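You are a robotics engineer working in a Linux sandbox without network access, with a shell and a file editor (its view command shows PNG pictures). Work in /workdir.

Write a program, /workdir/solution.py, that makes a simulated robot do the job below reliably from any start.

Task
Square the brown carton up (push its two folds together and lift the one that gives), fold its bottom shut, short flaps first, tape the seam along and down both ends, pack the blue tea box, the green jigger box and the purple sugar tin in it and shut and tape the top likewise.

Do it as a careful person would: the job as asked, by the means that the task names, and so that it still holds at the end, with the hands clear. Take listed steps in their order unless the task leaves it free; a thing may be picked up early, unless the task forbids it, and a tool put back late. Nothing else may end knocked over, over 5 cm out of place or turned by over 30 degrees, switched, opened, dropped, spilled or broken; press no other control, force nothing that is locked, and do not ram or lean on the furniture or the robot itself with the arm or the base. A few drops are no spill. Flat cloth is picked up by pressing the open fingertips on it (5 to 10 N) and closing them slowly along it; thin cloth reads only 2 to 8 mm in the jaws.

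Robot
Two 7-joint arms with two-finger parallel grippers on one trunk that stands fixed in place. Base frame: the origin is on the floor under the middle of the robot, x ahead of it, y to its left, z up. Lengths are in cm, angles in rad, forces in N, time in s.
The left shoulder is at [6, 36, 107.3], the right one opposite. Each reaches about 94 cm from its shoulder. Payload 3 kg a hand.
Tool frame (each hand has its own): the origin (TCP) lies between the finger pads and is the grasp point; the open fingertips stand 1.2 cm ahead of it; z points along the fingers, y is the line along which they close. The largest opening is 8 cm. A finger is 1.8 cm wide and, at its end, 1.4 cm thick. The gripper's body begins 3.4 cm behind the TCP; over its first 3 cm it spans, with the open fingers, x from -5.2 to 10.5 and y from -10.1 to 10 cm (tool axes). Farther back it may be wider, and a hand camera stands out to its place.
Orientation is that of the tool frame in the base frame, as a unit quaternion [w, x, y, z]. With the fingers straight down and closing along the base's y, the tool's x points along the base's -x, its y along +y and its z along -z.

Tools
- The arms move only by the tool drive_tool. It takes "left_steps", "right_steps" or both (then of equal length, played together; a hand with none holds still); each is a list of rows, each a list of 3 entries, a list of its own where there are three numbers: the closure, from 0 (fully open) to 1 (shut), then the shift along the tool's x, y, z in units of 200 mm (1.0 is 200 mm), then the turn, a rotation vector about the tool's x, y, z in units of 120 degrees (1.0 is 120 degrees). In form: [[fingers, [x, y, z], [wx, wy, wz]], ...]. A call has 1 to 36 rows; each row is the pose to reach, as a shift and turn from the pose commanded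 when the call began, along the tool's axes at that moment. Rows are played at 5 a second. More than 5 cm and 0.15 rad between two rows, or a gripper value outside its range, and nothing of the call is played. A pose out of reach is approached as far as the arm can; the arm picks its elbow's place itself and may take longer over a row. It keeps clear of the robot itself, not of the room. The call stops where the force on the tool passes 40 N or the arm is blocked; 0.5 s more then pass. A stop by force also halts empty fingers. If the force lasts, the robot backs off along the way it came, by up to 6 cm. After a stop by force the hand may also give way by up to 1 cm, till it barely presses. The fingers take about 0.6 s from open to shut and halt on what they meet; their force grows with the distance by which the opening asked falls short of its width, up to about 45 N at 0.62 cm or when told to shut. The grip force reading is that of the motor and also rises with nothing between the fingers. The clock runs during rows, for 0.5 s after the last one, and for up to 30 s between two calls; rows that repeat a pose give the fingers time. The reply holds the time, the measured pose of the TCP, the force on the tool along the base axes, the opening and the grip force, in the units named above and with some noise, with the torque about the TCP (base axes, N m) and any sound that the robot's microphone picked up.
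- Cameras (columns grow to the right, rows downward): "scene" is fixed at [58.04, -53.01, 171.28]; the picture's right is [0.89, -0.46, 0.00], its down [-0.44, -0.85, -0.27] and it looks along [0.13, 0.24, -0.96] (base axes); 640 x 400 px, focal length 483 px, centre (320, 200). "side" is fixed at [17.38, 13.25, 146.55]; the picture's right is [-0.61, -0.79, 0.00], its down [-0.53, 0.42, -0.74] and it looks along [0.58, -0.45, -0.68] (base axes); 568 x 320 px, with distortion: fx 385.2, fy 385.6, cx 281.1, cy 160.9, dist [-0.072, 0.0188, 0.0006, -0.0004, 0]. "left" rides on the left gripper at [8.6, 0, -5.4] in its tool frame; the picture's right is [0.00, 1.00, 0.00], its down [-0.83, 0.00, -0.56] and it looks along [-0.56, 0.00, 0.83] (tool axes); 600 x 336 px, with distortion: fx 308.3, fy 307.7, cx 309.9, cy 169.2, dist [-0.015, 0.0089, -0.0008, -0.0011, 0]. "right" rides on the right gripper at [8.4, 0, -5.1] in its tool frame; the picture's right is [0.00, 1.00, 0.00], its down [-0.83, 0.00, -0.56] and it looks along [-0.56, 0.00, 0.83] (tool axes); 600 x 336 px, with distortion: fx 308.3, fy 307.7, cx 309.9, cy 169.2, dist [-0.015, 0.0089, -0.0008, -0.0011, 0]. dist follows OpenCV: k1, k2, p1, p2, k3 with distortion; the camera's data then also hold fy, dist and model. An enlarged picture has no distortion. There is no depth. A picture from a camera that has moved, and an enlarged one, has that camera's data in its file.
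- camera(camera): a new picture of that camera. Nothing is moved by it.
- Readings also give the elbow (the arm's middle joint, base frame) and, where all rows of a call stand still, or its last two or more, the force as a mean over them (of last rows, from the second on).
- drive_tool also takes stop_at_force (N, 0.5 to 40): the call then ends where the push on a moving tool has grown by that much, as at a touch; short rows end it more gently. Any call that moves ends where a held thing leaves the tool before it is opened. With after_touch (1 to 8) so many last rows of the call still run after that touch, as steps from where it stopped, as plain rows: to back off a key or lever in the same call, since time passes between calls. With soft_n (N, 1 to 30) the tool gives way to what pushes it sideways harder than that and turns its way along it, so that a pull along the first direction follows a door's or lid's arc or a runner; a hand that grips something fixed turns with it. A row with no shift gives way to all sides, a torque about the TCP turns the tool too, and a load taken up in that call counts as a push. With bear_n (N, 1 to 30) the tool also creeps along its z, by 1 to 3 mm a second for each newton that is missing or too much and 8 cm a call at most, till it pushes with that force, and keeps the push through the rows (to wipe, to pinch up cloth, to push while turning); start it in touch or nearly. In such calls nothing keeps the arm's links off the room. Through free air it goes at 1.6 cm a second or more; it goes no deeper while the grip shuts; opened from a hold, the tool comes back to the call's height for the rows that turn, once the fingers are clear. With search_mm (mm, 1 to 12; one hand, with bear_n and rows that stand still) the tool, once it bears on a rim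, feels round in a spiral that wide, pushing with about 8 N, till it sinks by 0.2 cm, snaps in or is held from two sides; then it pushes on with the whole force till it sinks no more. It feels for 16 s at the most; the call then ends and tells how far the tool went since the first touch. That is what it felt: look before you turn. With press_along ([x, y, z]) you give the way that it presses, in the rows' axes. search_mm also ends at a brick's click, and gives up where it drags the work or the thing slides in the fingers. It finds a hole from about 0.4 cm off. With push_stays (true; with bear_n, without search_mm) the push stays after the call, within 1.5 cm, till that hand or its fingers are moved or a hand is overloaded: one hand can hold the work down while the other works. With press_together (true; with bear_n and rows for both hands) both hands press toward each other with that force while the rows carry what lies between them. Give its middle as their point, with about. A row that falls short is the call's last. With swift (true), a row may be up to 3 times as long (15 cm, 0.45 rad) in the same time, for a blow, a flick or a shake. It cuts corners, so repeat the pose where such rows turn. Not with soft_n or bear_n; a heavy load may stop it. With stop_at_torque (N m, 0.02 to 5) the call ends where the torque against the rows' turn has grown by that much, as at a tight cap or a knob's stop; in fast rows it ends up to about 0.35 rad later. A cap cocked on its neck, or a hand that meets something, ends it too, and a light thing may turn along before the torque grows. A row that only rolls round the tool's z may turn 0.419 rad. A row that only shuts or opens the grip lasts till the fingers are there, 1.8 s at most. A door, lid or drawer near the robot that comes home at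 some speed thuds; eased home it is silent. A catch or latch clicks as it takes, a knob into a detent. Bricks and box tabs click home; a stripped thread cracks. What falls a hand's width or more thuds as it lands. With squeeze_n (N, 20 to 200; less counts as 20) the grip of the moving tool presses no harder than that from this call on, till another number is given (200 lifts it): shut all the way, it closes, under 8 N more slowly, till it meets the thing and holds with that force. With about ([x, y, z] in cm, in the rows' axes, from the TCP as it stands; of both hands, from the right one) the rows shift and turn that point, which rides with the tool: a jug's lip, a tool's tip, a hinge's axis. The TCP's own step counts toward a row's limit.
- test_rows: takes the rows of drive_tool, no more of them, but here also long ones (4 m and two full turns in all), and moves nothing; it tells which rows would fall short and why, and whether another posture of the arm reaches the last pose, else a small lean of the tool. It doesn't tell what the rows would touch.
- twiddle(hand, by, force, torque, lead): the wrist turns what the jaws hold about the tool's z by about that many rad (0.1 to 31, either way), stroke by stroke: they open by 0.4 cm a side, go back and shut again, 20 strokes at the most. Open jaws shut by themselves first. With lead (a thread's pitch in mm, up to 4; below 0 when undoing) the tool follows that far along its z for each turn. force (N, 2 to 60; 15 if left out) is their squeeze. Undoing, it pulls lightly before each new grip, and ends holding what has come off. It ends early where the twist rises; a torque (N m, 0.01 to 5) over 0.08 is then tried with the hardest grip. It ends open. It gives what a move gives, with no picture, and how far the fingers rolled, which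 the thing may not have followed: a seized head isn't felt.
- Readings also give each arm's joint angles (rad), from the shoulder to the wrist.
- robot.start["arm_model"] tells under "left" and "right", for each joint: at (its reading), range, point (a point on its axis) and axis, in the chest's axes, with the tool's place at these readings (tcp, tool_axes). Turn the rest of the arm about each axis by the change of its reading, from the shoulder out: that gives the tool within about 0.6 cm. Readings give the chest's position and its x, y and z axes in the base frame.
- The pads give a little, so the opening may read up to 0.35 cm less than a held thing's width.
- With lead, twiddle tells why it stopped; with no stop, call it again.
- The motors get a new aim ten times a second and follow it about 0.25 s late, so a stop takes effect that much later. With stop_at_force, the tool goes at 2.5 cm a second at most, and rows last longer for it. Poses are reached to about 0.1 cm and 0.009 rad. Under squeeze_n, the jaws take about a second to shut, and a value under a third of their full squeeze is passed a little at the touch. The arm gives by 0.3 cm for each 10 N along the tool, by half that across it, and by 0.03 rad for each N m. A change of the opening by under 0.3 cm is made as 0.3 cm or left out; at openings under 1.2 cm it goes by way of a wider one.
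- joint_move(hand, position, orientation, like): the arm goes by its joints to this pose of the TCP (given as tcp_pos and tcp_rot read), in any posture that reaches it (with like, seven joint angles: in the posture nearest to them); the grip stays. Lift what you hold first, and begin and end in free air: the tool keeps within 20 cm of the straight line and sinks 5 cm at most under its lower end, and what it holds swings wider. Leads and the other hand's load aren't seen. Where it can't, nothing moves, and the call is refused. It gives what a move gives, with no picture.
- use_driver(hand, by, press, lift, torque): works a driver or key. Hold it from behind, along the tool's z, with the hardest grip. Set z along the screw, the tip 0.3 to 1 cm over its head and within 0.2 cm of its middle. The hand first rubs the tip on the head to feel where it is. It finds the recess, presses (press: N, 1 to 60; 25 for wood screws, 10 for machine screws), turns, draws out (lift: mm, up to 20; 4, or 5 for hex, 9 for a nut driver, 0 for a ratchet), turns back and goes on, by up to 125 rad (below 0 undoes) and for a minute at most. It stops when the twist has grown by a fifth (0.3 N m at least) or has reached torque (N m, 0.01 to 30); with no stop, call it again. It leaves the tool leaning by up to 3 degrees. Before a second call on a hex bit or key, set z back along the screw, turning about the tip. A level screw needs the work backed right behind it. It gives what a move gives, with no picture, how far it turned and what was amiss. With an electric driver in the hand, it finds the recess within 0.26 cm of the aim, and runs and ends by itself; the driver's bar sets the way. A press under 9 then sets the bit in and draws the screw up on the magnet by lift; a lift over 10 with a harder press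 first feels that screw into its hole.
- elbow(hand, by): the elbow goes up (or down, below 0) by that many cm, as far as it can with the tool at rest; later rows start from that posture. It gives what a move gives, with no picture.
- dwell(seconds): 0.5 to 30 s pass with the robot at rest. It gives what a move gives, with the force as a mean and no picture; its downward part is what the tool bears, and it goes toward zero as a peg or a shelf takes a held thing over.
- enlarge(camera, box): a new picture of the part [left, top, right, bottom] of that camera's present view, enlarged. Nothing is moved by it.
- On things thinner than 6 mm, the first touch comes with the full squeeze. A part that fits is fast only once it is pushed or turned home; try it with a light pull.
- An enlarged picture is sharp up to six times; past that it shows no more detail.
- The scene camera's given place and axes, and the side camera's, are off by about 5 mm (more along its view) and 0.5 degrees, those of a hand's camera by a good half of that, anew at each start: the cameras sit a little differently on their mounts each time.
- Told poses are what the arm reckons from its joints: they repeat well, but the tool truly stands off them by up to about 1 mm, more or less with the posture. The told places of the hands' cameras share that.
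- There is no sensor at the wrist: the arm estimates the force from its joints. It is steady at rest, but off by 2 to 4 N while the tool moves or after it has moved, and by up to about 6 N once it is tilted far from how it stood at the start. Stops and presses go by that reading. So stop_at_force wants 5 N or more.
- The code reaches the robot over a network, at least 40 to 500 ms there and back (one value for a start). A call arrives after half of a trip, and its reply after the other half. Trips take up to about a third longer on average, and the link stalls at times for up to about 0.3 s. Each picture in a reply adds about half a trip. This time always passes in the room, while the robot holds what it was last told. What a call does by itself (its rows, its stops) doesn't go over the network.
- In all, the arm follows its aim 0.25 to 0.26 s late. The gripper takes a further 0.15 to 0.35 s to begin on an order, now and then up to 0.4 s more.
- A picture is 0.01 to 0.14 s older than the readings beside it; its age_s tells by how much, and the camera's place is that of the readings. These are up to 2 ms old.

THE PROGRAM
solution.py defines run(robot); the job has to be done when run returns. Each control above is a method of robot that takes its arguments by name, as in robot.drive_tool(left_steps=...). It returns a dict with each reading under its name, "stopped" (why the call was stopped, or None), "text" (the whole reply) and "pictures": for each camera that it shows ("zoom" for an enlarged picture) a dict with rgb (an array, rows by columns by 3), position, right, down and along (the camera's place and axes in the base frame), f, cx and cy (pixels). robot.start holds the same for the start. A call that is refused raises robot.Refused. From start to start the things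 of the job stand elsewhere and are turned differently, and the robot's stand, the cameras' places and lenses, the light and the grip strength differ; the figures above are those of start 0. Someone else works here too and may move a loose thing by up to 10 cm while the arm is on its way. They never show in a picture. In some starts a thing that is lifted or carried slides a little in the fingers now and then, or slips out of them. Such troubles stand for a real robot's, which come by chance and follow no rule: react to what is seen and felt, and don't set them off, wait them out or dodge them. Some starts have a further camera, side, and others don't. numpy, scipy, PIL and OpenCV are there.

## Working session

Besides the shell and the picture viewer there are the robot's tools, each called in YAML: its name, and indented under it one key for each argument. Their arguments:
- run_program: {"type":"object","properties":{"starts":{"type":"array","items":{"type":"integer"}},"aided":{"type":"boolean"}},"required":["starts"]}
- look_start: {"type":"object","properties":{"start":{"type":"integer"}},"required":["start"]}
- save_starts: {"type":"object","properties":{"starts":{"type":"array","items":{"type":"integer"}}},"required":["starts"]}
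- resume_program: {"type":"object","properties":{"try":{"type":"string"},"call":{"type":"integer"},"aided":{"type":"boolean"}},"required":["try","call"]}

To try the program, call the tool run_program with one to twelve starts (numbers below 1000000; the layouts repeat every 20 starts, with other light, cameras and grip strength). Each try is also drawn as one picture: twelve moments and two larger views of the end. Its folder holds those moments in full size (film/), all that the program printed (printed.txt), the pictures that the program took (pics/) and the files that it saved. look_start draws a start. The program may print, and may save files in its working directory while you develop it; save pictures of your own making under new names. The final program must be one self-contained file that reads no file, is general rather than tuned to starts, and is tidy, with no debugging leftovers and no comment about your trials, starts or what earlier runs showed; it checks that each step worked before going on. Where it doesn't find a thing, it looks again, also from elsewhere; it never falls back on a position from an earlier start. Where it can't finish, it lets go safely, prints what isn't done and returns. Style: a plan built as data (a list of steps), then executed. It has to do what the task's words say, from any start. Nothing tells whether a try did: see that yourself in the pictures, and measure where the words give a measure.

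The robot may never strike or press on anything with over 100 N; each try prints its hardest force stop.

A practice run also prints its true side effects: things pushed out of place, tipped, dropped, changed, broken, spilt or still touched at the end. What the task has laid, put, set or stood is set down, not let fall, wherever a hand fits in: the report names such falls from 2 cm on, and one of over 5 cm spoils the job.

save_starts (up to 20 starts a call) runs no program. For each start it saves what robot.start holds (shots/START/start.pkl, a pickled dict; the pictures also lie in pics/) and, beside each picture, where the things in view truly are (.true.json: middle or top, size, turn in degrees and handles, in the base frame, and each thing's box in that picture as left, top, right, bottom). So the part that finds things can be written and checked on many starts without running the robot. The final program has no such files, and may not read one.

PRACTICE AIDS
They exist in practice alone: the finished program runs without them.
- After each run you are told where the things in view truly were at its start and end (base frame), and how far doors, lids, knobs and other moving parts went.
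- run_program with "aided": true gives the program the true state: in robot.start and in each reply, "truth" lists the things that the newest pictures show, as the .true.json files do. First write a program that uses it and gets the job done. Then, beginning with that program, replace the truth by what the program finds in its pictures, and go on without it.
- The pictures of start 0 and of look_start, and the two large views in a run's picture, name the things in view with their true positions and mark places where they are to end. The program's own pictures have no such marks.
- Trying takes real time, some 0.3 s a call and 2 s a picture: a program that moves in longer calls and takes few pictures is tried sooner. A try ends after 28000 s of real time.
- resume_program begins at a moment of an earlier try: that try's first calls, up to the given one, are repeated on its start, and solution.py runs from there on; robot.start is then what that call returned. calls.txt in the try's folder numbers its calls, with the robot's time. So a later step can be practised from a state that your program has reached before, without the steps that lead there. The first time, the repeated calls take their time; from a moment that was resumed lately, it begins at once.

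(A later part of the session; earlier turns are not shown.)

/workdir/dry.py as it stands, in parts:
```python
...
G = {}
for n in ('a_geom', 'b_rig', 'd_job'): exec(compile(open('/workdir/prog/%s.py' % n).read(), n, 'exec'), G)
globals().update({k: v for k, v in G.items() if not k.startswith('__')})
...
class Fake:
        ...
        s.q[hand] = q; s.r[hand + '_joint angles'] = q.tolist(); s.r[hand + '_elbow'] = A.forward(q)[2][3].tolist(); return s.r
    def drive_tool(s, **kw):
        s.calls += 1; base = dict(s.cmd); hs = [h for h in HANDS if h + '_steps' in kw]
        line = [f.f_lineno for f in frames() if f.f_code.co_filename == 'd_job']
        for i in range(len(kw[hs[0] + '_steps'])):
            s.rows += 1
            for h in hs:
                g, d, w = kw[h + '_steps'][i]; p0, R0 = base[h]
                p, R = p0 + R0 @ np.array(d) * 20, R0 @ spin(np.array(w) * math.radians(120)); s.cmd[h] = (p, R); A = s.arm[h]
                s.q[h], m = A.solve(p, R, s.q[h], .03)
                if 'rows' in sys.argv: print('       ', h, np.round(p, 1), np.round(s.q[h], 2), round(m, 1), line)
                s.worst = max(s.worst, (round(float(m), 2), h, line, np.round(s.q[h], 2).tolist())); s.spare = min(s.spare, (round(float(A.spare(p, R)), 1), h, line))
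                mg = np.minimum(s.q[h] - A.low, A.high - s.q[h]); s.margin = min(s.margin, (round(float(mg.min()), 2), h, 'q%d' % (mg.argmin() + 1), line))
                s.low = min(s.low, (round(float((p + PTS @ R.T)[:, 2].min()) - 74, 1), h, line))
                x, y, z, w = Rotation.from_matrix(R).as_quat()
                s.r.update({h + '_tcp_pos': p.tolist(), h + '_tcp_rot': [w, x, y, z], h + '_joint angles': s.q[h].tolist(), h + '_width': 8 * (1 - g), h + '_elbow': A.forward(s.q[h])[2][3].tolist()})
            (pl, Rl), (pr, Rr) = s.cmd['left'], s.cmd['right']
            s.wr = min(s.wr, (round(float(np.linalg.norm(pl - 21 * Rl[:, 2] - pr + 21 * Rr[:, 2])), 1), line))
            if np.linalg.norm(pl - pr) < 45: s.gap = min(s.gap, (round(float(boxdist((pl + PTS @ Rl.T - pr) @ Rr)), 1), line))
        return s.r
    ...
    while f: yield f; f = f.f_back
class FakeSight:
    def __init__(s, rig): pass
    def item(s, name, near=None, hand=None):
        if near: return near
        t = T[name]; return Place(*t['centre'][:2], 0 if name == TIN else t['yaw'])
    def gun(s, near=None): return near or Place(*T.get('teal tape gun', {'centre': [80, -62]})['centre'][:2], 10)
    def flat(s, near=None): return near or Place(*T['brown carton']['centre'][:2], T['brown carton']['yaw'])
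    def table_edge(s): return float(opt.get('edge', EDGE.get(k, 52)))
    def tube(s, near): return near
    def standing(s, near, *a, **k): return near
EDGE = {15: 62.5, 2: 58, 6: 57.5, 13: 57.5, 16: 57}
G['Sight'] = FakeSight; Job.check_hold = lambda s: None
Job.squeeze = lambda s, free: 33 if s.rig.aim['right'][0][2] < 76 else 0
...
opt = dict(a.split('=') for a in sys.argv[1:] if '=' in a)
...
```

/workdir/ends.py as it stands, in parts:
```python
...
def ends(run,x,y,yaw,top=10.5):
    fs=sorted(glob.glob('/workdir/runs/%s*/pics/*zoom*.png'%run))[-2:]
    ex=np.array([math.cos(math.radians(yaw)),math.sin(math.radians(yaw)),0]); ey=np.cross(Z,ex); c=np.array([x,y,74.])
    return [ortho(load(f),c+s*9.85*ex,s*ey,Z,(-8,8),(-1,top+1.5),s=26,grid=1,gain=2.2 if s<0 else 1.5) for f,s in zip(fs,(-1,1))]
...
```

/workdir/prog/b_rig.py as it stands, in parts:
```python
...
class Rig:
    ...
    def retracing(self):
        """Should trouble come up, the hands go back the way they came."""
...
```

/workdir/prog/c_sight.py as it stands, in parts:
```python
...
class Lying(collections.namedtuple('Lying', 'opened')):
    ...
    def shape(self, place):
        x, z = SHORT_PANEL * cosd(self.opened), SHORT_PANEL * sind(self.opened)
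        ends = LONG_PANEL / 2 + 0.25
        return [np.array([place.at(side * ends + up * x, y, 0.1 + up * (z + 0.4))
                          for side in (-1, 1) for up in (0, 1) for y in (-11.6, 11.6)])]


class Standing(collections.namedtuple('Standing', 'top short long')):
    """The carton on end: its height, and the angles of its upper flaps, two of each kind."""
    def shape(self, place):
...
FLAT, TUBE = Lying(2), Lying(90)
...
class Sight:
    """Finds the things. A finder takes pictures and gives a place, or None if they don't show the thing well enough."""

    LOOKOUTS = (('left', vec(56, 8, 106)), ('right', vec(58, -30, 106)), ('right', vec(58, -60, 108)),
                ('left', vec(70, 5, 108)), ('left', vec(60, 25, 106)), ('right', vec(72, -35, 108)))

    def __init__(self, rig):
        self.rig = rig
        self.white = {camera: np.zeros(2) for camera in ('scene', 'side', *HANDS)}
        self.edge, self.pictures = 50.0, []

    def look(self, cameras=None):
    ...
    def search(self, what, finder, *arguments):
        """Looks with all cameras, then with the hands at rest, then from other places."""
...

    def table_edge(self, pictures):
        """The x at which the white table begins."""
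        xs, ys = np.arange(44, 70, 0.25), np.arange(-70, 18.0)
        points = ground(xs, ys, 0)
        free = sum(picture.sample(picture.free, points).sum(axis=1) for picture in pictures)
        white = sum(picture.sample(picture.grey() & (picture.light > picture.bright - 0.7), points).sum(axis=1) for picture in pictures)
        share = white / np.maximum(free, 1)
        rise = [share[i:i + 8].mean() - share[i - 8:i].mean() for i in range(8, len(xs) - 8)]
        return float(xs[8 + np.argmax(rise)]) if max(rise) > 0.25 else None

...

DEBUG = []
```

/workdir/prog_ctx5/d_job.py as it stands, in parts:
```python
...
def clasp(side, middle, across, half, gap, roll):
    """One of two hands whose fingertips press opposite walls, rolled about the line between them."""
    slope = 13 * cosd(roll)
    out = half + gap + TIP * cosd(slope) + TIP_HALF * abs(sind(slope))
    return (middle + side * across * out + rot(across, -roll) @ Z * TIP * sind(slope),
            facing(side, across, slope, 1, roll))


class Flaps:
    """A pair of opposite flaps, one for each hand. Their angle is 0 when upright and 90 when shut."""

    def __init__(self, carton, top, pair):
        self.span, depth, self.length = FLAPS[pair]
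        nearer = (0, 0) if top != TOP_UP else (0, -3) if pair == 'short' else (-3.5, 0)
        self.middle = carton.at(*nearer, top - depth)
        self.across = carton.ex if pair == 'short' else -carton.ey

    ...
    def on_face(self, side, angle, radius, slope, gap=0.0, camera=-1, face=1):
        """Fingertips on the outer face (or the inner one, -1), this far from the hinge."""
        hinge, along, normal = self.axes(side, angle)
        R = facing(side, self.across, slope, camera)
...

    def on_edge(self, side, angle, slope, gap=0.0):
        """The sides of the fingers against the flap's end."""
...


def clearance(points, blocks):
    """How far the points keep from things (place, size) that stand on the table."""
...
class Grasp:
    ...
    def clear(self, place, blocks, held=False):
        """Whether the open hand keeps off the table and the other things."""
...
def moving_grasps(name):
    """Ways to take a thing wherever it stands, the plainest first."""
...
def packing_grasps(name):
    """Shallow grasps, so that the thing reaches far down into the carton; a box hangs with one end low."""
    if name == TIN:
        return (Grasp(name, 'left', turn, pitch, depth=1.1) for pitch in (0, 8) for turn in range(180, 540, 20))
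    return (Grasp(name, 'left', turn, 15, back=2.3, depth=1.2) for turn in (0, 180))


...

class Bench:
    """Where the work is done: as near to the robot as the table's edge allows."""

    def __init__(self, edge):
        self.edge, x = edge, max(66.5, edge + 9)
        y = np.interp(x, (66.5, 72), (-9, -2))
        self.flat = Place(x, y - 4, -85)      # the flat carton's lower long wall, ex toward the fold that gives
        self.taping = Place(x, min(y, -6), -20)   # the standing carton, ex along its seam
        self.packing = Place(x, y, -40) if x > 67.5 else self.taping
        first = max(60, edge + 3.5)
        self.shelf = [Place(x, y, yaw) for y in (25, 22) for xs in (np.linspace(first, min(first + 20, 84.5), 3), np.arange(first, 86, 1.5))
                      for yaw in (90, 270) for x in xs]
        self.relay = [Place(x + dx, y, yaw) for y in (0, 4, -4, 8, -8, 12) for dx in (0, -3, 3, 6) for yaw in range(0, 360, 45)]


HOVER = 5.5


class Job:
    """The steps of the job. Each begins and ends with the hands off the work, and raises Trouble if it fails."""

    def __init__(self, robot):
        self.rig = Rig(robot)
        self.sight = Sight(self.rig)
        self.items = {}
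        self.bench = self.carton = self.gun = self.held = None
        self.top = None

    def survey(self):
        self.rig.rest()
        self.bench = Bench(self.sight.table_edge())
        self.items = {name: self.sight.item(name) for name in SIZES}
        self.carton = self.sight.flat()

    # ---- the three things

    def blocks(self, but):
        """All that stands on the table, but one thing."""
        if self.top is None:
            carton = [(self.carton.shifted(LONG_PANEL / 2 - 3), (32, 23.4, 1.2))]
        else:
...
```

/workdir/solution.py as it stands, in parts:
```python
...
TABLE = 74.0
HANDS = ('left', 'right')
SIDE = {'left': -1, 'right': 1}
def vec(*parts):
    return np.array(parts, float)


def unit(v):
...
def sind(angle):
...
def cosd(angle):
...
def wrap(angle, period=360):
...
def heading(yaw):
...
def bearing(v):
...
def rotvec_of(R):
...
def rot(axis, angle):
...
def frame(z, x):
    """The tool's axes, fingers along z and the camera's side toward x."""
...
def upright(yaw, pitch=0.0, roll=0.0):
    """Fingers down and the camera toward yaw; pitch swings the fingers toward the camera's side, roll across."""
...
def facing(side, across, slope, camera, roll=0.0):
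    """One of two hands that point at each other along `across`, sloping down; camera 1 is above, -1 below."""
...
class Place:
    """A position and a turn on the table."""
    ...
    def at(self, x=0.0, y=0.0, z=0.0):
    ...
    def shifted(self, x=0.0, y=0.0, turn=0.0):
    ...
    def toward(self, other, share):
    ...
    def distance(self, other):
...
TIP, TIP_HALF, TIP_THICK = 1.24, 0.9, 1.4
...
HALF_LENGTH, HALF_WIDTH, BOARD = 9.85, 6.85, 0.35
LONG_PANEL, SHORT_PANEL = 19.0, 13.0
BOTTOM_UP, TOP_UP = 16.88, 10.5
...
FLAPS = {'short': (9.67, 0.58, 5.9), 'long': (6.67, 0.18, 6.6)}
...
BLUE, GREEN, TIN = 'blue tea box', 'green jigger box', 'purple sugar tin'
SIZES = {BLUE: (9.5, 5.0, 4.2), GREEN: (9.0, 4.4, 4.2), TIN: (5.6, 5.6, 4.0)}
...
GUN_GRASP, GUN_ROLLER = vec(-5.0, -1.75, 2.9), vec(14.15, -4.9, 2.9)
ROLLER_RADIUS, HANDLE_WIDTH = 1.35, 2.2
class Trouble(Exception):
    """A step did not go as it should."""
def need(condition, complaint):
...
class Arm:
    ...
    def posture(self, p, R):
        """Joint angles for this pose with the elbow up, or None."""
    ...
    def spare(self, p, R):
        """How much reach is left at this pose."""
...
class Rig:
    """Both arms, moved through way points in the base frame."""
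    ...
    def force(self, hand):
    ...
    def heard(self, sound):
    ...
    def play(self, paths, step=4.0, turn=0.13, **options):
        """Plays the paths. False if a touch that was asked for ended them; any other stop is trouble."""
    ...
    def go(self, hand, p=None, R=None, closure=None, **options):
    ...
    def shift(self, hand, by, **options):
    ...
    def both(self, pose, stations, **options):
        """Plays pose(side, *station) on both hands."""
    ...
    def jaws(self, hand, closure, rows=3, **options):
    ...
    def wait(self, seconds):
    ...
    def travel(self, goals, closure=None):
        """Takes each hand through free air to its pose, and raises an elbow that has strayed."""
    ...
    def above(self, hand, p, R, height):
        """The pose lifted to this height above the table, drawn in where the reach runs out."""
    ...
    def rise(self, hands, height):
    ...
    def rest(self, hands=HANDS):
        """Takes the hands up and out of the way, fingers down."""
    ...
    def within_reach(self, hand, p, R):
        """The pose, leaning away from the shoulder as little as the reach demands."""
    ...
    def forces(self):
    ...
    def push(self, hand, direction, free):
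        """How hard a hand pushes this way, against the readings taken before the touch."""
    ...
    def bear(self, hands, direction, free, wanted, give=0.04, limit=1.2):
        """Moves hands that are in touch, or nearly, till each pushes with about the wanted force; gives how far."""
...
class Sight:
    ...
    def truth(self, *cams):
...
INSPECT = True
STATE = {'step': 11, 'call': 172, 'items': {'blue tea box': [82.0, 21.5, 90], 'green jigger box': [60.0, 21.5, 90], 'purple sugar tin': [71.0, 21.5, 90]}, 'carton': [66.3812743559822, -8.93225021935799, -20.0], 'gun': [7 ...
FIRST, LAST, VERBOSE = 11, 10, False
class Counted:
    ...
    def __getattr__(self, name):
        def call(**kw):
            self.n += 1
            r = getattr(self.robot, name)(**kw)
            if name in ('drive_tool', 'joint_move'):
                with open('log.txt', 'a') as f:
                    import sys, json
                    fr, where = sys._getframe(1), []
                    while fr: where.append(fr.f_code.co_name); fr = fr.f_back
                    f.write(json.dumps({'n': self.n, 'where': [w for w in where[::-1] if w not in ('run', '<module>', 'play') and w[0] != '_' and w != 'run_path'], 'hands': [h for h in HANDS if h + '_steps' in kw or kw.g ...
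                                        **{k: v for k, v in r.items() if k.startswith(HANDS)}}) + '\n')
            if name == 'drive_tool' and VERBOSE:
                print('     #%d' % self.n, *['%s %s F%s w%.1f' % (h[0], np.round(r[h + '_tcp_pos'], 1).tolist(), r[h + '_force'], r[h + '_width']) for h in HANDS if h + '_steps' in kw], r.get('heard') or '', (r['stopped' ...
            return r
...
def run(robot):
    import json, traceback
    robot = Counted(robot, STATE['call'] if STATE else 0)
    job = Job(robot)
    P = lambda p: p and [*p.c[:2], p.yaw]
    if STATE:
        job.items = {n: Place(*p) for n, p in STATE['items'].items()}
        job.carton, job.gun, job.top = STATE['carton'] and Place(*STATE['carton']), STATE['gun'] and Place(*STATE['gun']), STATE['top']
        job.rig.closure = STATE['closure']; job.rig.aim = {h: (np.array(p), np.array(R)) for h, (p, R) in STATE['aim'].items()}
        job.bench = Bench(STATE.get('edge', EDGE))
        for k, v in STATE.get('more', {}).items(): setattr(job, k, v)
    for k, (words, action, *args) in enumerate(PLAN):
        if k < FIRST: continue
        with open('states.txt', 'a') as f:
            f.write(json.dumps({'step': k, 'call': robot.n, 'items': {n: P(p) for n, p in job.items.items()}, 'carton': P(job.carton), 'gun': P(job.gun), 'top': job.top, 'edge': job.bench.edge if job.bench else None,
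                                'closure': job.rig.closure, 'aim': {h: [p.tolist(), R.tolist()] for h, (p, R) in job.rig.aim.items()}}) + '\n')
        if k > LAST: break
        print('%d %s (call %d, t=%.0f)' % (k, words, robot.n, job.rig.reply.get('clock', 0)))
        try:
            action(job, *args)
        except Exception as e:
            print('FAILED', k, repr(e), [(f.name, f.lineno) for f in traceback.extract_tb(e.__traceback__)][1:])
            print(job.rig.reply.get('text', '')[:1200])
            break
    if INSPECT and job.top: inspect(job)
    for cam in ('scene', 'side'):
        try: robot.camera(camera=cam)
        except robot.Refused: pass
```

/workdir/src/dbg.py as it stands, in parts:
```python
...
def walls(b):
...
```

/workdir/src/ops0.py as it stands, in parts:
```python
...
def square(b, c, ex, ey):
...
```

```bash
cd /workdir; python3 - <<'E'
def sub(path, old, new, count=1):
    s = open(path).read()
    assert old in s, (path, old[:60])
    open(path, 'w').write(s.replace(old, new, count))
D='prog/d_job.py'
sub(D, """    def __init__(self, carton, top, pair):
        self.span, depth, self.length = FLAPS[pair]
        nearer = (0, 0) if top != TOP_UP else (0, -3) if pair == 'short' else (-3.5, 0)
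        self.middle = carton.at(*nearer, top - depth)
""", """    def __init__(self, carton, top, pair):
        self.span, depth, self.length = FLAPS[pair]
        self.middle = carton.at(z=top - depth)
""")
s=open(D).read()
a=s.index('class Bench:')
s=s[:a]+'''class Bench:
    """Where the work is done: as near to the robot as the table's edge allows."""

    def __init__(self, edge):
        self.edge, x = edge, max(66.5, edge + 9)
        y = np.interp(x, (66.5, 72), (-9, -2))
        self.flat = Place(x, y - 4, -85)          # the flat carton's lower long wall, ex toward the fold that gives
        self.taping = Place(x, min(y, -6), -20)   # the standing carton, ex along its seam
        self.packing = Place(max(66.5, edge + 5), -9, -20)
        first = max(60, edge + 3.5)
        self.shelf = [Place(x, y, yaw) for y in (25, 22)
                      for xs in (np.linspace(first, min(first + 20, 84.5), 3), np.arange(first, 86, 1.5))
                      for yaw in (90, 270) for x in xs]
        self.relay = [Place(x + dx, y, yaw) for y in (0, 4, -4, 8, -8, 12) for dx in (0, -3, 3, 6) for yaw in range(0, 360, 45)]


UPRIGHT, SPLAYED, SQUARE, SHUT = (0, 0), (-82, -82), (84, 84), (90, 90)


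class Job:
    """The steps of the job. Each begins and ends with the hands off the work, and raises Trouble if it fails."""

    def __init__(self, robot):
        self.rig = Rig(robot)
        self.sight = Sight(self.rig)
        self.bench = self.carton = self.gun = self.gun_home = None
        self.form, self.items = FLAT, {}
        self.held, self.gun_held = None, False

    @property
    def top(self):
        return self.form.top

    # ---- looking

    def survey(self):
        sight = self.sight
        self.rig.rest()
        sight.edge = sight.search('table\\'s edge', sight.table_edge)
        self.bench = Bench(sight.edge)
        self.items = {name: sight.item(sight.pictures, name) or sight.search(name, sight.item, name) for name in SIZES}
        self.carton = sight.flat(sight.pictures) or sight.search('flat carton', sight.flat)

    def close_in(self, approach, place, cm, degrees, what, finder, *arguments):
        """Brings the hands up to a thing and looks again from there, since it may have been moved meanwhile."""
        for _ in range(6):
            approach(place)
            seen = finder(self.sight.look(), *arguments, place)
            if seen and seen.near(place, cm, degrees):
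                return seen
            place = seen or self.sight.search(what, finder, *arguments, place)
        raise Trouble('the %s does not stay where it is seen' % what)

    def close_in_on_carton(self, approach, cm=1.2, degrees=5):
        def to(place):
            self.carton = place
            approach()
        self.carton = self.close_in(to, self.carton, cm, degrees, 'carton', self.sight.carton, self.form)

    def confirm(self, complaint, form, place=None):
        """Checks that the carton has come to this form and place."""
        sight, place = self.sight, place or self.carton
        seen = sight.carton(sight.look(), form, place)
        if type(form) is not type(self.form) or isinstance(form, Lying) or form.top != self.top:
            others = [self.form.shape(sight.carton(sight.pictures, self.form, self.carton) or self.carton)]
        else:
            old = self.form
            others = [form._replace(**{pair: angles}).shape(seen or place) for pair in FLAPS
                      for angles in zip(*[(getattr(form, pair)[0], getattr(old, pair)[0]), (getattr(old, pair)[1], getattr(form, pair)[1])])
                      if angles != getattr(form, pair)]
        need(all(sight.prefers(sight.pictures, form.shape(seen or place), other) > -0.5 for other in others), complaint)
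        self.form, self.carton = form, seen or place
        self.carton = seen or sight.search('carton', sight.carton, form, place)

    # ---- the three things

    def blocks(self, but):
        """All that stands on the table, but one thing."""
        if self.form == FLAT:
            carton = [(self.carton.shifted(SHORT_PANEL / 2), (32, 23.4, 1.2))]
        else:
            carton = [(self.carton, (31.5, 13, 11.5)), (self.carton, (19, 27, 11.5))]
        return carton + [(place, SIZES[name]) for name, place in self.items.items() if name != but]

    def choose(self, grasps, place, held=False):
        for grasp in grasps:
            arm, (p, R) = self.rig.arm[grasp.hand], grasp.pose(place, held)
            if (arm.spare(p, R) > 0.5 and grasp.clear(place, self.blocks(grasp.name), held)
                    and arm.posture(p, R) is not None):
                return grasp
        return None

    def hover(self, hand, p, R, closure, height, over):
        """Brings a hand above a pose, by a way that clears whatever is lower than `over`."""
        rig = self.rig
        now, turned = rig.aim[hand]
        if np.linalg.norm((p - now)[:2]) > 3 or np.linalg.norm(rotvec_of(turned.T @ R)) > 0.3:
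            rig.rise([hand], over)
            rig.travel({hand: rig.above(hand, p, R, over)}, closure)
        rig.go(hand, p + Z * height, R, closure)

    def take(self, name, grasps, over=16):
        rig, chosen = self.rig, []

        def approach(place):
            self.items[name] = place
            grasp = self.choose(itertools.chain(chosen, grasps(name)), place)
            need(grasp, 'no hand can get at the %s' % name)
            chosen[:] = [grasp]
            rig.rest([h for h in HANDS if h != grasp.hand])
            self.hover(grasp.hand, *grasp.pose(place), grasp.closure, 5.5, over)
        self.items[name] = self.close_in(approach, self.items[name], 1.0, 8, name, self.sight.item, name)
        grasp = chosen[0]
        p, R = grasp.pose(self.items[name])
        with rig.retracing():
            rig.go(grasp.hand, p + Z * 4, R)
            need(rig.go(grasp.hand, p, step=1.0, stop_at_force=9), 'the fingers met something on the way down')
        rig.jaws(grasp.hand, 1, squeeze_n=20)
        self.held = grasp
        self.check_hold()
        rig.shift(grasp.hand, Z * 3)
        self.check_hold()
        return grasp

    def check_hold(self):
        grasp = self.held
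        if not 3.3 < self.rig.width(grasp.hand) < 6.8:
            self.held = None
            self.rig.jaws(grasp.hand, 0)
            raise Trouble('the %s is not in the fingers' % grasp.name)

    def set_down(self, place):
        rig, grasp = self.rig, self.held
        p, R = grasp.pose(place, held=True)
        self.hover(grasp.hand, p, R, None, 2.2, 10)
        self.check_hold()
        rig.go(grasp.hand, p - Z * 0.5, step=0.25, stop_at_force=7)
        rig.jaws(grasp.hand, grasp.closure)
        self.held, self.items[grasp.name] = None, place
        rig.rise([grasp.hand], 12)

    def free_spot(self, grasp):
        """Where the held thing can be set down: on the left for good, or by the right hand for the left one."""
        name = grasp.name
        length, width, _ = SIZES[name]
        for spot in (self.bench.shelf if grasp.hand == 'left' else []) + self.bench.relay:
            spot = spot.shifted(turn=-grasp.turn)
            outline = np.array([spot.at(x * length, y * width, 1) for x in np.linspace(-0.5, 0.5, 5) for y in (-0.5, 0, 0.5)])
            if (clearance(outline, self.blocks(name)) > 3.5 and self.choose([grasp], spot, held=True)
                    and self.choose(packing_grasps(name), spot)):
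                return spot
        return self.items[name]

    def aside(self, name):
        place = self.items[name]
        return place.c[1] > 20 and self.choose(packing_grasps(name), place) is not None

    def see_items(self):
        sight = self.sight
        self.rig.rest()
        sight.look()
        self.items = {name: sight.item(sight.pictures, name, place) or sight.search(name, sight.item, name, place)
                      for name, place in self.items.items()}

    def make_room(self):
        """Sets the three things aside, in a row on the left; what only the right hand reaches is handed on."""
        for _ in range(10):
            if all(map(self.aside, self.items)):
                self.see_items()
            waiting = [name for name in self.items if not self.aside(name)]
            if not waiting:
                return
            ways = [self.choose(moving_grasps(name), self.items[name]) for name in waiting]
            ways = sorted(filter(None, ways), key=lambda g: (g.hand, -self.items[g.name].c[1]))
            need(ways, 'no hand can get at the %s' % waiting[0])
            self.set_down(self.free_spot(self.take(ways[0].name, moving_grasps)))
        raise Trouble('the things are still in the way')

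    # ---- the flat carton

    def drag(self):
        """Slides the flat carton toward its place under the fingertips: one hand fetches it, two turn it."""
        rig, goal = self.rig, self.bench.flat.shifted(SHORT_PANEL / 2)
        far = self.carton.shifted(SHORT_PANEL / 2).distance(goal) > 4
        hands, spread = (('right',), 0) if far else (HANDS, 9)
        turn = 0 if far else np.clip(wrap(goal.yaw - self.carton.yaw), -50, 50)

        def pose(hand, share, height):
            out = SIDE[hand] * heading(-90 + turn * (share - 0.5))
            p = self.carton.shifted(SHORT_PANEL / 2).toward(goal, share).at(z=TIP + height) + out * spread
            return rig.within_reach(hand, p, upright(bearing(out)))

        def approach():
            rig.rest([h for h in HANDS if h not in hands])
            rig.rise(hands, 14)
            rig.travel({h: pose(h, 0, 12) for h in hands}, 0.5)
            rig.play({h: [pose(h, 0, 4)] for h in hands})
        self.close_in_on_carton(approach, 2, 8)
        rig.play({h: [pose(h, 0, 1.9)] for h in hands}, step=1.0)
        free = rig.forces()
        rig.play({h: [pose(h, 0, 0.65)] for h in hands}, step=0.25)
        sunk = rig.bear(hands, -Z, free, 9)
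        rig.play({h: [pose(h, k, 0.65 - sunk[h]) for k in np.linspace(0, 1, 16)] for h in hands}, step=1.5)
        rig.rise(hands, 20)
        expected = Place(*goal.c[:2], self.carton.yaw + turn).shifted(-SHORT_PANEL / 2)
        self.carton = self.sight.search('flat carton', self.sight.flat, expected)

    def lay_out(self):
        for _ in range(9):
            if self.carton.near(self.bench.flat, 2.5, 7):
                return
            self.drag()
        raise Trouble('the flat carton does not follow the fingers')

    def fold_pose(self, side, opened, press=0.0, lift=0.0, lean=None, roll=None):
        """A hand at one fold of the carton, whose walls are opened by this angle while it rolls on its lower edge."""
        if roll is None:
            level = bearing((LONG_PANEL + SHORT_PANEL * cosd(opened), SHORT_PANEL * sind(opened)))
            roll = level * np.interp(opened, (12, 50), (0, 1)) + np.interp(opened, (100, 148), (0, 15))
        if side < 0:
            x, z = LONG_PANEL * (0.5 - cosd(roll)), LONG_PANEL * sind(roll)
            lean = np.interp(opened, (30, 110, 148), (0, 28, 39)) if lean is None else lean
        else:
            x, z = LONG_PANEL / 2 + SHORT_PANEL * cosd(opened - roll), SHORT_PANEL * sind(opened - roll)
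            lean = np.interp(opened, (30, 110), (0, 10))
        R = rot(self.carton.ey, side * lean) @ frame(-Z, side * self.carton.ex)
        below = np.interp(opened, (15, 50), (0.27 if side < 0 else 0.65, 0.8))
        touch = vec(-TIP_HALF - BOARD * min(1, opened / 50), 0, TIP - below)
        return self.carton.at(x - side * press, 0, BOARD + z + lift) - R @ touch, R

    def squeeze(self, free):
        return np.mean([self.rig.push(h, -SIDE[h] * self.carton.ex, free) for h in HANDS])

    def square_up(self):
        """Pushes the two folds together, lifts the one that gives and folds the walls on till they stay square."""
        rig = self.rig

        def approach():
            self.lay_out()
            rig.rise(HANDS, 14)
            rig.travel({h: self.fold_pose(SIDE[h], 2, -1.3, 13) for h in HANDS}, 0.35)
            rig.both(self.fold_pose, [(2, -1.3, 4)])
        approach()
        self.close_in_on_carton(approach)
        with rig.retracing():
            rig.both(self.fold_pose, [(2, -1.3, 2), (2, -1.3, 1.5)], step=1.0)
            free = rig.forces()
            rig.both(self.fold_pose, [(2, -1.3)], step=0.25)
            need(all(rig.push(h, -Z, free) < 8 for h in HANDS), 'a hand came down on the carton')
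            press = 1.0
            for _ in range(4):
                rig.both(self.fold_pose, [(2, press)], step=0.25)
                lack = 33 - self.squeeze(free)
                if abs(lack) < 1.5:
                    break
                press += min(0.6, 0.038 * lack)
            need(lack < 10, 'the folds are not between the fingers')
            rig.both(self.fold_pose, [(a, np.interp(a, (6, 15, 30), (press, 0.9, 0.3))) for a in (*range(3, 13), *range(14, 31, 2))])
            need(self.squeeze(free) < 18, 'the fold did not give')
            rig.both(self.fold_pose, [(a, np.interp(a, (30, 45), (0.3, 0))) for a in (*range(33, 133, 3), 134, 136)])
        rig.wait(12)
        rig.both(self.fold_pose, (132, 128, 124, 120))
        rig.both(self.fold_pose, [(120 - 24 * k, 0, 0, np.interp(k, (0, 0.5, 1), (31, 40, 35)), 47.7 - 41.7 * k)
                                  for k in np.linspace(0.1, 1, 10)])
        rig.play({h: [(rig.aim[h][0] + SIDE[h] * self.carton.ex * (3 - SIDE[h]),)] for h in HANDS}, step=0.4)
        rig.play({h: [(rig.aim[h][0] * (1, 1, 0) + SIDE[h] * self.carton.ex * 3 + Z * (TABLE + 25),)] for h in HANDS})
        self.confirm('the carton has not opened', TUBE)

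    # ---- the squared carton

    def grip_walls(self, pose, across):
        """Closes both hands, standing 1 cm off, on the walls."""
        rig = self.rig
        free = rig.forces()
        rig.both(pose, [-0.45], step=0.25)
        need(np.mean([rig.push(h, -SIDE[h] * across, free) for h in HANDS]) > 3, 'the carton is not between the hands')

    def stand_up(self):
        """Lifts the tube between the fingertips and stands it with the bottom flaps up."""
        rig, goal = self.rig, Place(*self.bench.taping.c[:2], self.bench.flat.yaw)

        def pose(side, gap, turned=0, height=HALF_WIDTH):
            place = self.carton.toward(goal, turned / 90)
            middle = place.at(z=height) + rot(place.ex, -turned) @ (1.2 * Z - 1.5 * place.ey)
            return clasp(side, middle, place.ex, HALF_LENGTH, gap, turned - 25)

        def approach():
            rig.rise(HANDS, 25)
            rig.travel({h: (self.carton.at(SIDE[h] * 19, 0, 25), facing(SIDE[h], self.carton.ex, 55, 1)) for h in HANDS}, 0.35)
            rig.both(pose, [(4, 0, 12), (3.5, 0, HALF_WIDTH)])
        self.close_in_on_carton(approach)
        with rig.retracing():
            rig.both(pose, [1.2], step=1.0)
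            self.grip_walls(pose, self.carton.ex)
            rig.both(pose, [(-0.45, a, min(15, 10 + a / 6)) for a in range(0, 91, 6)] + [(-0.45, 90, 12.3)], step=2)
        rig.both(pose, [(-0.45, 90, 11.7), (1, 90, 11.7)], step=0.25)
        rig.both(pose, [(5, 90, 13)])
        rig.play({h: [(goal.at(SIDE[h] * 19, 0, 27), facing(SIDE[h], goal.ex, 40, 1))] for h in HANDS})
        self.confirm('the carton does not stand', Standing(BOTTOM_UP, UPRIGHT, UPRIGHT), goal)

    def flaps(self, pair):
        """The flaps as the hands work on them: those of the top a little off their middles, within easier reach."""
        nearer = (0, 0) if self.top != TOP_UP else (0, -3) if pair == 'short' else (-3.5, 0)
        return Flaps(self.carton.shifted(*nearer), self.top, pair)

    def fold_bottom_short_flaps(self):
        """Folds them well past square and holds them, so that they stay down under the long flaps."""
        rig = self.rig

        def pose(side, angle, gap=0):
            return self.flaps('short').on_face(side, angle, np.interp(angle, (30, 60, 90, 125, 140), (4, 3, 2, 1.7, 1.9)),
                                               np.interp(angle, (0, 90, 125, 150), (25, 35, 45, 50)), gap, camera=1)

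        def away(hand):
            return self.flaps('short').on_face(SIDE[hand], 0, 10, 40, 7, camera=1)

        def approach():
            rig.rise(HANDS, 27)
            rig.travel({h: away(h) for h in HANDS}, 0.35)
            rig.both(pose, [(0, 3)])
        self.close_in_on_carton(approach)
        with rig.retracing():
            rig.both(pose, [(0, 1.5)] + list(range(0, 151, 5)))
        rig.wait(15)
        rig.both(pose, range(140, 40, -10))
        rig.play({h: [away(h)] for h in HANDS})
        self.confirm('a short flap has not stayed down', self.form._replace(short=SQUARE))

    def turn_carton(self):
        """Turns the carton on the table by one of its long flaps, so that the tape gun can follow its seam."""
        rig, goal = self.rig, self.bench.taping

        def pose(share, lift):
            place = self.carton.toward(goal, share)
            return place.at(0, -FLAPS['long'][0], self.top + 4.9 + lift), upright(place.yaw)

        def approach():
            rig.rest(['left'])
            rig.rise(['right'], self.top + 13)
            rig.travel({'right': pose(0, 8)}, 0.5)
            rig.go('right', *pose(0, 4.5))
        self.close_in_on_carton(approach)
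        with rig.retracing():
            rig.go('right', *pose(0, 3.5))
            need(rig.go('right', *pose(0, 0), step=1.0, stop_at_force=9), 'the fingers met the flap\\'s edge')
            rig.jaws('right', 1, 5, squeeze_n=20)
            need(0.1 < rig.width('right') < 0.8, 'the flap is not in the fingers')
            rig.play({'right': [pose(k, 0.1) for k in np.linspace(0, 1, 14)]})
        rig.jaws('right', 0.5, 4)
        rig.go('right', *pose(1, 8))
        self.carton = self.sight.search('carton', self.sight.carton, self.form, goal)
        need(self.carton.near(goal, 2.5, 7), 'the carton has not turned along')

    def come_down(self, pose, station, closure):
        """Brings both hands over the carton's flaps and then down to their first poses."""
        rig = self.rig

        def approach():
            rig.rise(HANDS, self.top + 11)
            rig.travel({h: rig.above(h, *pose(SIDE[h], *station), self.top + 11) for h in HANDS}, closure)
        self.close_in_on_carton(approach)
        rig.play({h: [rig.above(h, *pose(SIDE[h], *station), self.top + 9.5), pose(SIDE[h], *station)] for h in HANDS}, step=2.5)

    def draw_back(self):
        """Takes both hands up over the flaps and apart."""
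        rig = self.rig
        rig.rise(HANDS, self.top + 11)
        rig.play({h: [(rig.aim[h][0] - SIDE[h] * 9 * Y,)] for h in HANDS})

    def raise_flaps(self, pair, closure):
        """Pushes splayed flaps up by their ends; a push from below would lift the whole carton."""
        def pose(*station):
            return self.flaps(pair).on_edge(*station)
        self.come_down(pose, (-80, 90, 1.5), closure)
        self.rig.both(pose, [(a, np.interp(a, (-50, -10), (90, 75))) for a in range(-80, -9, 5)])

    def fold_top_short_flaps(self):
        rig = self.rig

        def pose(side, angle):
            return self.flaps('short').on_face(side, angle, np.interp(angle, (0, 45, 90, 140), (4.6, 4, 3, 2.8)), 72)
        self.raise_flaps('short', 0.7)
        with rig.retracing():
            rig.both(pose, range(0, 148, 7))
        rig.wait(15)
        rig.both(pose, range(140, 40, -10))
        self.draw_back()
        self.confirm('a short flap has not stayed down', self.form._replace(short=SQUARE))

    def fold_long_flaps(self):
        rig = self.rig

        def pose(side, angle, gap=0):
            return self.flaps('long').on_face(side, angle, np.interp(angle, (0, 45, 90), (5.3, 4.5, 3.1)),
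                                              np.interp(angle, (0, 60), (72, 50)), gap)
        if self.top == TOP_UP:
            self.raise_flaps('long', 0.1)
        else:
            self.come_down(pose, (0, 2), 0.1)
        free = rig.forces()
        with rig.retracing():
            for first in (0, 35, 70):
                rig.both(pose, range(first, min(first + 31, 96), 5))
                need(all(np.linalg.norm(rig.force(h) - free[h]) < 25 for h in HANDS), 'the long flaps are jammed')
        rig.wait(10)
        rig.both(pose, range(90, 20, -10))
        self.draw_back()
        self.confirm('a long flap has not stayed folded', self.form._replace(long=(35, 35) if self.top == TOP_UP else (53, 53)))

    def carry(self, goal, form, first_roll):
        """Lifts the carton between the fingertips, rolls it from this angle to none, and sets it down."""
        rig = self.rig
        height = 5.85 if first_roll == 0 else BOTTOM_UP - 5.88

        def pose(side, gap, share=0, height=height, roll=None):
            place = self.carton.toward(goal, share)
            return clasp(side, place.at(z=height), -place.ey, HALF_WIDTH, gap, first_roll * (1 - share) if roll is None else roll)

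        def approach():
            carton = self.carton
            rig.rise(HANDS, self.top + 13)
            rig.travel({h: (carton.at(0, -SIDE[h] * 17, self.top + 13), facing(SIDE[h], -carton.ey, 60, 1)) for h in HANDS}, 0.35)
            rig.both(pose, [(8, 0, self.top + 7 + roll / 45, roll) for roll in range(0, first_roll - 1, -30)] + [4])
        self.close_in_on_carton(approach)
        with rig.retracing():
            rig.both(pose, [1.2], step=1.0)
            self.grip_walls(pose, -self.carton.ey)
            rig.both(pose, [(-0.45, k, 15.5 if first_roll else 7) for k in np.linspace(0, 1, 25)] + [(-0.45, 1, 6.5)], step=2)
        rig.both(pose, [(-0.45, 1, 5.85), (1, 1, 5.85)], step=0.25)
        rig.both(pose, [(5, 1, 8)])
        rig.play({h: [(goal.at(0, -SIDE[h] * 15, 24), facing(SIDE[h], -goal.ey, 45, 1))] for h in HANDS})
        self.confirm('the carton does not stand on its bottom', form, goal)

    def turn_over(self):
        self.carry(self.bench.packing, Standing(TOP_UP, UPRIGHT, UPRIGHT), -180)

    def move_to_taping(self):
        if not self.carton.near(self.bench.taping, 2.5, 6):
            self.carry(self.bench.taping, self.form, 0)

    def splay_flaps(self, pair):
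        """Bends two top flaps outward till they stay level, so that a hand can come down to the rim."""
        rig, length = self.rig, FLAPS[pair][2]

        def pose(side, angle, gap=0):
            slope = np.interp(angle, (0, 90), (84, 88) if pair == 'short' and side > 0 else (72, 85))
            radius = np.interp(angle, (0, 60, 90, 140), (length - 1.4, length - 2, 3.5, 3))
            return self.flaps(pair).on_face(side, -angle, radius, slope, gap, face=-1)
        self.come_down(pose, (0, 0.8), 0.7 if pair == 'short' else 0.5)
        with rig.retracing():
            rig.both(pose, range(0, 146, 5))
        rig.wait(10)
        rig.both(pose, range(135, 45, -10))
        self.draw_back()
        self.confirm('a %s flap has not stayed out' % pair, self.form._replace(**{pair: SPLAYED}))

    def packed(self, name):
        return self.sight.inside(self.sight.look(), name, self.carton) > 5

    def pack(self, name, enter, leave):
        """Lowers a thing into the carton at `enter` along the seam, and moves it on to `leave` to make room."""
        rig = self.rig
        rig.rest(['right'])
        if not self.packed(name):
            self.items[name] = self.sight.search(name, self.sight.item, name, self.items[name])
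            if not self.choose(packing_grasps(name), self.items[name]):
                self.set_down(self.free_spot(self.take(name, moving_grasps, self.top + 9)))
            self.lower_in(self.take(name, packing_grasps, self.top + 9), enter, leave)
            need(self.packed(name), 'the %s is not in the carton' % name)
        del self.items[name]

    def lower_in(self, grasp, enter, leave):
        rig = self.rig

        def pose(x, height):
            yaw = self.carton.yaw + (180 if grasp.name == TIN else 90)
            return self.carton.at(x, 0, height) - heading(yaw) * 0.8 * grasp.back, upright(yaw)

        def approach():
            rig.rise(['left'], self.top + 7)
            rig.travel({'left': pose(enter, self.top + 7)})
            self.check_hold()
        self.close_in_on_carton(approach)
        with rig.retracing():
            rig.go('left', *pose(enter, self.top + 3))
            rig.go('left', *pose(enter, self.top - 3.3), step=0.5, stop_at_force=7)
            low = rig.pose('left')[0][2] - TABLE + 0.15
            need(low < self.top - 2, 'the %s does not go into the carton' % grasp.name)
        if leave != enter:
            rig.play({'left': [pose(enter, low), pose(leave + 0.4, low), pose(leave, low)]}, step=0.5)
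        rig.jaws('left', 1 - (max(rig.width('left'), 4) + 0.8) / 8)
        self.held = None
        rig.rise(['left'], self.top + 9)

    # ---- the tape

    def gun_grasp(self, place):
        return place.at(*GUN_GRASP), upright(place.yaw + 180)

    def roller(self, x, z, lean):
        """The right hand's pose with the roller at x along the seam and z over the shut flaps, the handle leaning ahead."""
        carton = self.carton
        axes = rot(carton.ey, -lean) @ np.column_stack([-Z, carton.ex, -carton.ey])
        return carton.at(x, 0, self.top + z) + axes @ (GUN_GRASP - GUN_ROLLER), axes * (-1, 1, -1)

    def gun_way(self, place):
        """The way of the held gun between a place on the table and the carton."""
        p, R = self.gun_grasp(place)
        return [(p + Z * 2, R), (p + vec(-2, 1, 13), R), (vec(60, -52, 104), R), (vec(68, -42, 114), self.roller(0, 0, 0)[1])]

    def check_gun(self):
        if abs(self.rig.width('right') - HANDLE_WIDTH) > 0.8:
            self.gun_held = self.rig.width('right') > 1
            raise Trouble('the tape gun is not well in the fingers')

    def take_gun(self):
        if self.gun_held:
            return
        rig, sight = self.rig, self.sight
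        rig.rise(['right'], 30)
        rig.travel({'right': (sight.GUN_LOOKOUT, upright(180))}, 0.2)
        self.gun = self.close_in(lambda place: self.hover('right', *self.gun_grasp(place), 0.2, 6, 20),
                                 sight.search('tape gun', sight.gun, self.gun), 1.2, 7, 'tape gun', sight.gun)
        self.gun_home = self.gun_home or self.gun
        p, R = self.gun_grasp(self.gun)
        with rig.retracing():
            rig.go('right', p + Z * 4.5, R)
            need(rig.go('right', p, step=1.0, stop_at_force=9), 'the fingers met the tape gun on the way down')
            rig.jaws('right', 1, 6, squeeze_n=200)
            self.check_gun()
        self.gun_held = True
        rig.play({'right': self.gun_way(self.gun)})
        self.check_gun()

    def lay_gun_down(self):
        rig = self.rig
        rig.play({'right': self.gun_way(self.gun_home)[::-1]})
        self.check_gun()
        rig.go('right', self.gun_grasp(self.gun_home)[0] - Z * 0.2, step=0.25, stop_at_force=10)
        rig.jaws('right', 0.2)
        self.gun_held = False
        rig.rest()

    def put_gun_back(self):
        self.take_gun()
        self.lay_gun_down()
        self.gun = self.sight.search('tape gun', self.sight.gun, self.gun_home)
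        need(self.gun.near(self.gun_home, 3.5, 20), 'the tape gun is not in its place')

    def hold_down(self, x, y, R):
        """Presses the long flaps shut with the left hand, which also keeps the carton from sliding."""
        rig = self.rig
        rig.rise(['left'], self.top + 10)
        rig.travel({'left': (self.carton.at(x, y, self.top + 10), R)}, 0.2)
        rig.go('left', self.carton.at(x, y, self.top + 8))
        free = rig.forces()
        rig.play({'left': [(self.carton.at(x, y, self.top + 4),), (self.carton.at(x, y, self.top + 1.7), R, 0.5)]}, step=0.7)
        rig.go('left', self.carton.at(x, y, self.top + 0.7), step=0.2)
        rig.bear(['left'], -Z, free, 16)

    def roll(self, stations, step=0.5):
        self.rig.play({'right': [self.roller(*station) for station in stations]}, step=step)
        self.check_gun()

    def press_roller(self, before, station, direction, wanted):
        """Presses the roller on; gives by how much it had to go further than reckoned."""
        self.roll([before])
        free = self.rig.forces()
        self.roll([station], 0.25)
        return self.rig.bear(['right'], direction, free, wanted, give=0.12, limit=0.8)['right']

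    def tape_seam(self):
        """Runs the tape up the far end, along the seam and down the near end, and cuts it."""
        rig = self.rig
        self.take_gun()

        def near_end():
            return rot(self.carton.ey, -12) @ upright(self.carton.yaw + 180)

        def approach():
            rig.rise(['left'], self.top + 10)
            rig.travel({'left': (self.carton.at(-7, 0, self.top + 10), near_end())}, 0.2)
        self.close_in_on_carton(approach)
        carton = self.carton
        self.hold_down(-7, 0, near_end())
        self.roll([(16, 1, 5), (13.5, -4.2, 5)], 4)
        rig.sounds.clear()
        x = -self.press_roller((12, -4.2, 5), (10.2, -4.2, 5), -carton.ex, 5.5)
        self.roll([(10.2 + x, -0.6, 5), (10.9 + x, 0.4, 5), (10.5 + x, 1.3, 5), (9.7 + x, 1.9, 5)])
        z = 0.9 - self.press_roller((8.3, 1.9, 5), (8.3, 0.9, 5), -Z, 6)
        self.roll([(6, z, 5)])
        need(rig.heard('rip'), 'the tape did not take on the carton')
        rig.shift('left', Z * 5)
        rig.shift('left', Z * 3 + carton.ey * 20)
        self.roll([(0, z, 25), (-8, z, 45)], 0.6)
        self.hold_down(-1.5, 5, rot(carton.ex, -25) @ upright(carton.yaw - 90))
        self.roll([(-10, z + 0.1, 50), (-12.2, z + 0.1, 55), (-12.2, -1.1, 55)], 0.4)
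        x = self.press_roller((-12, -1.4, 55), (-9.7, -1.5, 55), carton.ex, 7)
        self.roll([(-9.7 + x, -5.5, 55)])
        self.roll([(-13, -5.5, 55), (-21, -5.5, 35)], 0.6)
        need(rig.heard('snap'), 'the tape is not cut')
        self.leave_seam()
        self.form = self.form._replace(long=SHUT)
        share = self.sight.taped(self.sight.look(), carton, self.top)

    def leave_seam(self):
        rig = self.rig
        rig.shift('left', Z * 6)
        rig.shift('left', Z * 5 + self.carton.ey * 20)
        self.roll([(-18, 0, 20), (-14, 6, 5)], 4)

    def clear_hands(self):
        self.rig.rest()

    def let_go(self):
        """Puts down what is held and takes the hands away."""
        rig = self.rig
        if self.held:
            rig.rise([self.held.hand], 10 if self.form == FLAT else self.top + 9)
            self.set_down(self.free_spot(self.held))
        if self.gun_held:
            rig.rise(['left'], self.top + 10)
            rig.rest(['left'])
            rig.shift('right', Z * 2 + unit((rig.aim['right'][0] - self.carton.c) * (1, 1, 0)) * 2)
            rig.rise(['right'], self.top + 26)
            self.lay_gun_down()
        rig.rest()


PLAN = [
    ('find the carton and the things', Job.survey),
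    ('set the things aside', Job.make_room),
    ('square the carton up', Job.square_up),
    ('stand the carton bottom up', Job.stand_up),
    ('fold the bottom\\'s short flaps', Job.fold_bottom_short_flaps),
    ('turn the bottom\\'s seam ahead', Job.turn_carton),
    ('fold the bottom\\'s long flaps', Job.fold_long_flaps),
    ('tape the bottom', Job.tape_seam),
    ('put the tape gun back', Job.put_gun_back),
    ('turn the carton over', Job.turn_over),
    ('bend the top\\'s long flaps out', Job.splay_flaps, 'long'),
    ('bend the top\\'s short flaps out', Job.splay_flaps, 'short'),
    ('pack the blue tea box', Job.pack, BLUE, 3.3, 3.3),
    ('pack the green jigger box', Job.pack, GREEN, -2.7, 1.1),
    ('pack the purple sugar tin', Job.pack, TIN, -5.3, -5.3),
    ('fold the top\\'s short flaps', Job.fold_top_short_flaps),
    ('fold the top\\'s long flaps', Job.fold_long_flaps),
    ('move the carton well onto the table', Job.move_to_taping),
    ('tape the top', Job.tape_seam),
    ('put the tape gun back again', Job.put_gun_back),
    ('clear the hands', Job.clear_hands),
]
'''
open(D,'w').write(s)
sub(D, "depth=1.1) for pitch", "depth=0.95) for pitch")
C='prog/c_sight.py'
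sub(C, """    LOOKOUTS = (('left', vec(56, 8, 106)), ('right', vec(58, -30, 106)), ('right', vec(58, -60, 108)),""",
"""    GUN_LOOKOUT = vec(58, -60, 108)
    LOOKOUTS = (('left', vec(56, 8, 106)), ('right', vec(58, -30, 106)), ('right', GUN_LOOKOUT),""")
E
cat > prog/e_run.py <<'E'


def attempt(job, words, action, *arguments):
    """Tries a step a few times, letting go and standing back after each failure."""
    for _ in range(3):
        try:
            action(job, *arguments)
            return True
        except job.failures as trouble:
            print('%s: %s' % (words, trouble))
        try:
            job.let_go()
        except job.failures as trouble:
            print('letting go: %s' % trouble)
    return False


def run(robot):
    job = Job(robot)
    for number, step in enumerate(PLAN):
        if not attempt(job, *step):
            print('Not done: %s.' % '; '.join(words for words, *_ in PLAN[number:]))
            return
    print('The carton is packed and taped shut.')
E
python3 - <<'E'
import re
s=open('/workdir/prog/d_job.py').read()
s=s.replace("""        self.sight = Sight(self.rig)
        self.bench =""","""        self.sight = Sight(self.rig)
        self.failures = (Trouble, robot.Refused)
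        self.bench =""")
open('/workdir/prog/d_job.py','w').write(s)
E
cat > prog/z_dev.py <<'E'


class Counted:
    def __init__(self, robot, n):
        self.robot, self.n, self.start, self.Refused, self.truth = robot, n, robot.start, robot.Refused, {}
    def __getattr__(self, name):
        def call(**kw):
            self.n += 1
            r = getattr(self.robot, name)(**kw)
            if name == 'camera':
                if kw['camera'] == 'scene': self.truth = {}
                self.truth.update({t['name']: t for t in r.get('truth') or []})
            if name in ('drive_tool', 'joint_move'):
                with open('log.txt', 'a') as f:
                    import sys, json
                    fr, where = sys._getframe(1), []
                    while fr: where.append(fr.f_code.co_name); fr = fr.f_back
                    f.write(json.dumps({'n': self.n, 'where': [w for w in where[::-1] if w not in ('run', '<module>', 'play', 'attempt', 'traced', 'go', 'both') and w[0] != '_' and w != 'run_path'], 'hands': [h for h in HANDS if h + '_steps' in kw or kw.get('hand') == h], 'heard': r.get('heard'), 'stopped': r['stopped'], 'clock': r.get('clock'),
                                        **{k: v for k, v in r.items() if k.startswith(HANDS)}}) + '\n')
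            return r
        return call


def view_pose(target, az, el, dist):
    R = upright(az + 180, el - 56)
    return target - (heading(az) * cosd(el) - Z * sind(el)) * dist - R @ vec(8.5, 0, -5.2), R


def inspect(job):
    rig, c = job.rig, job.carton
    rig.rest()
    for h, t, az, el, d in (('left', c.at(-9.85, 0, job.top - 4), c.yaw - 15, 33, 25), ('right', c.at(9.85, 0, job.top - 4), c.yaw + 125, 48, 25)):
        try:
            p, R = view_pose(t, az, el, d)
            rig.travel({h: rig.above(h, p, R, job.top + 12)}, 0); rig.go(h, p, R)
            rig.robot.enlarge(camera=h, box=[160, 60, 460, 280])
            rig.rest()
        except Trouble as e: print('inspect', e)
    print('carton', *np.round(c.c[:2], 2), round(c.yaw, 1))


def note(*a):
    with open('sight.txt', 'a') as f: print(*a, file=f)


def spy(robot, name):
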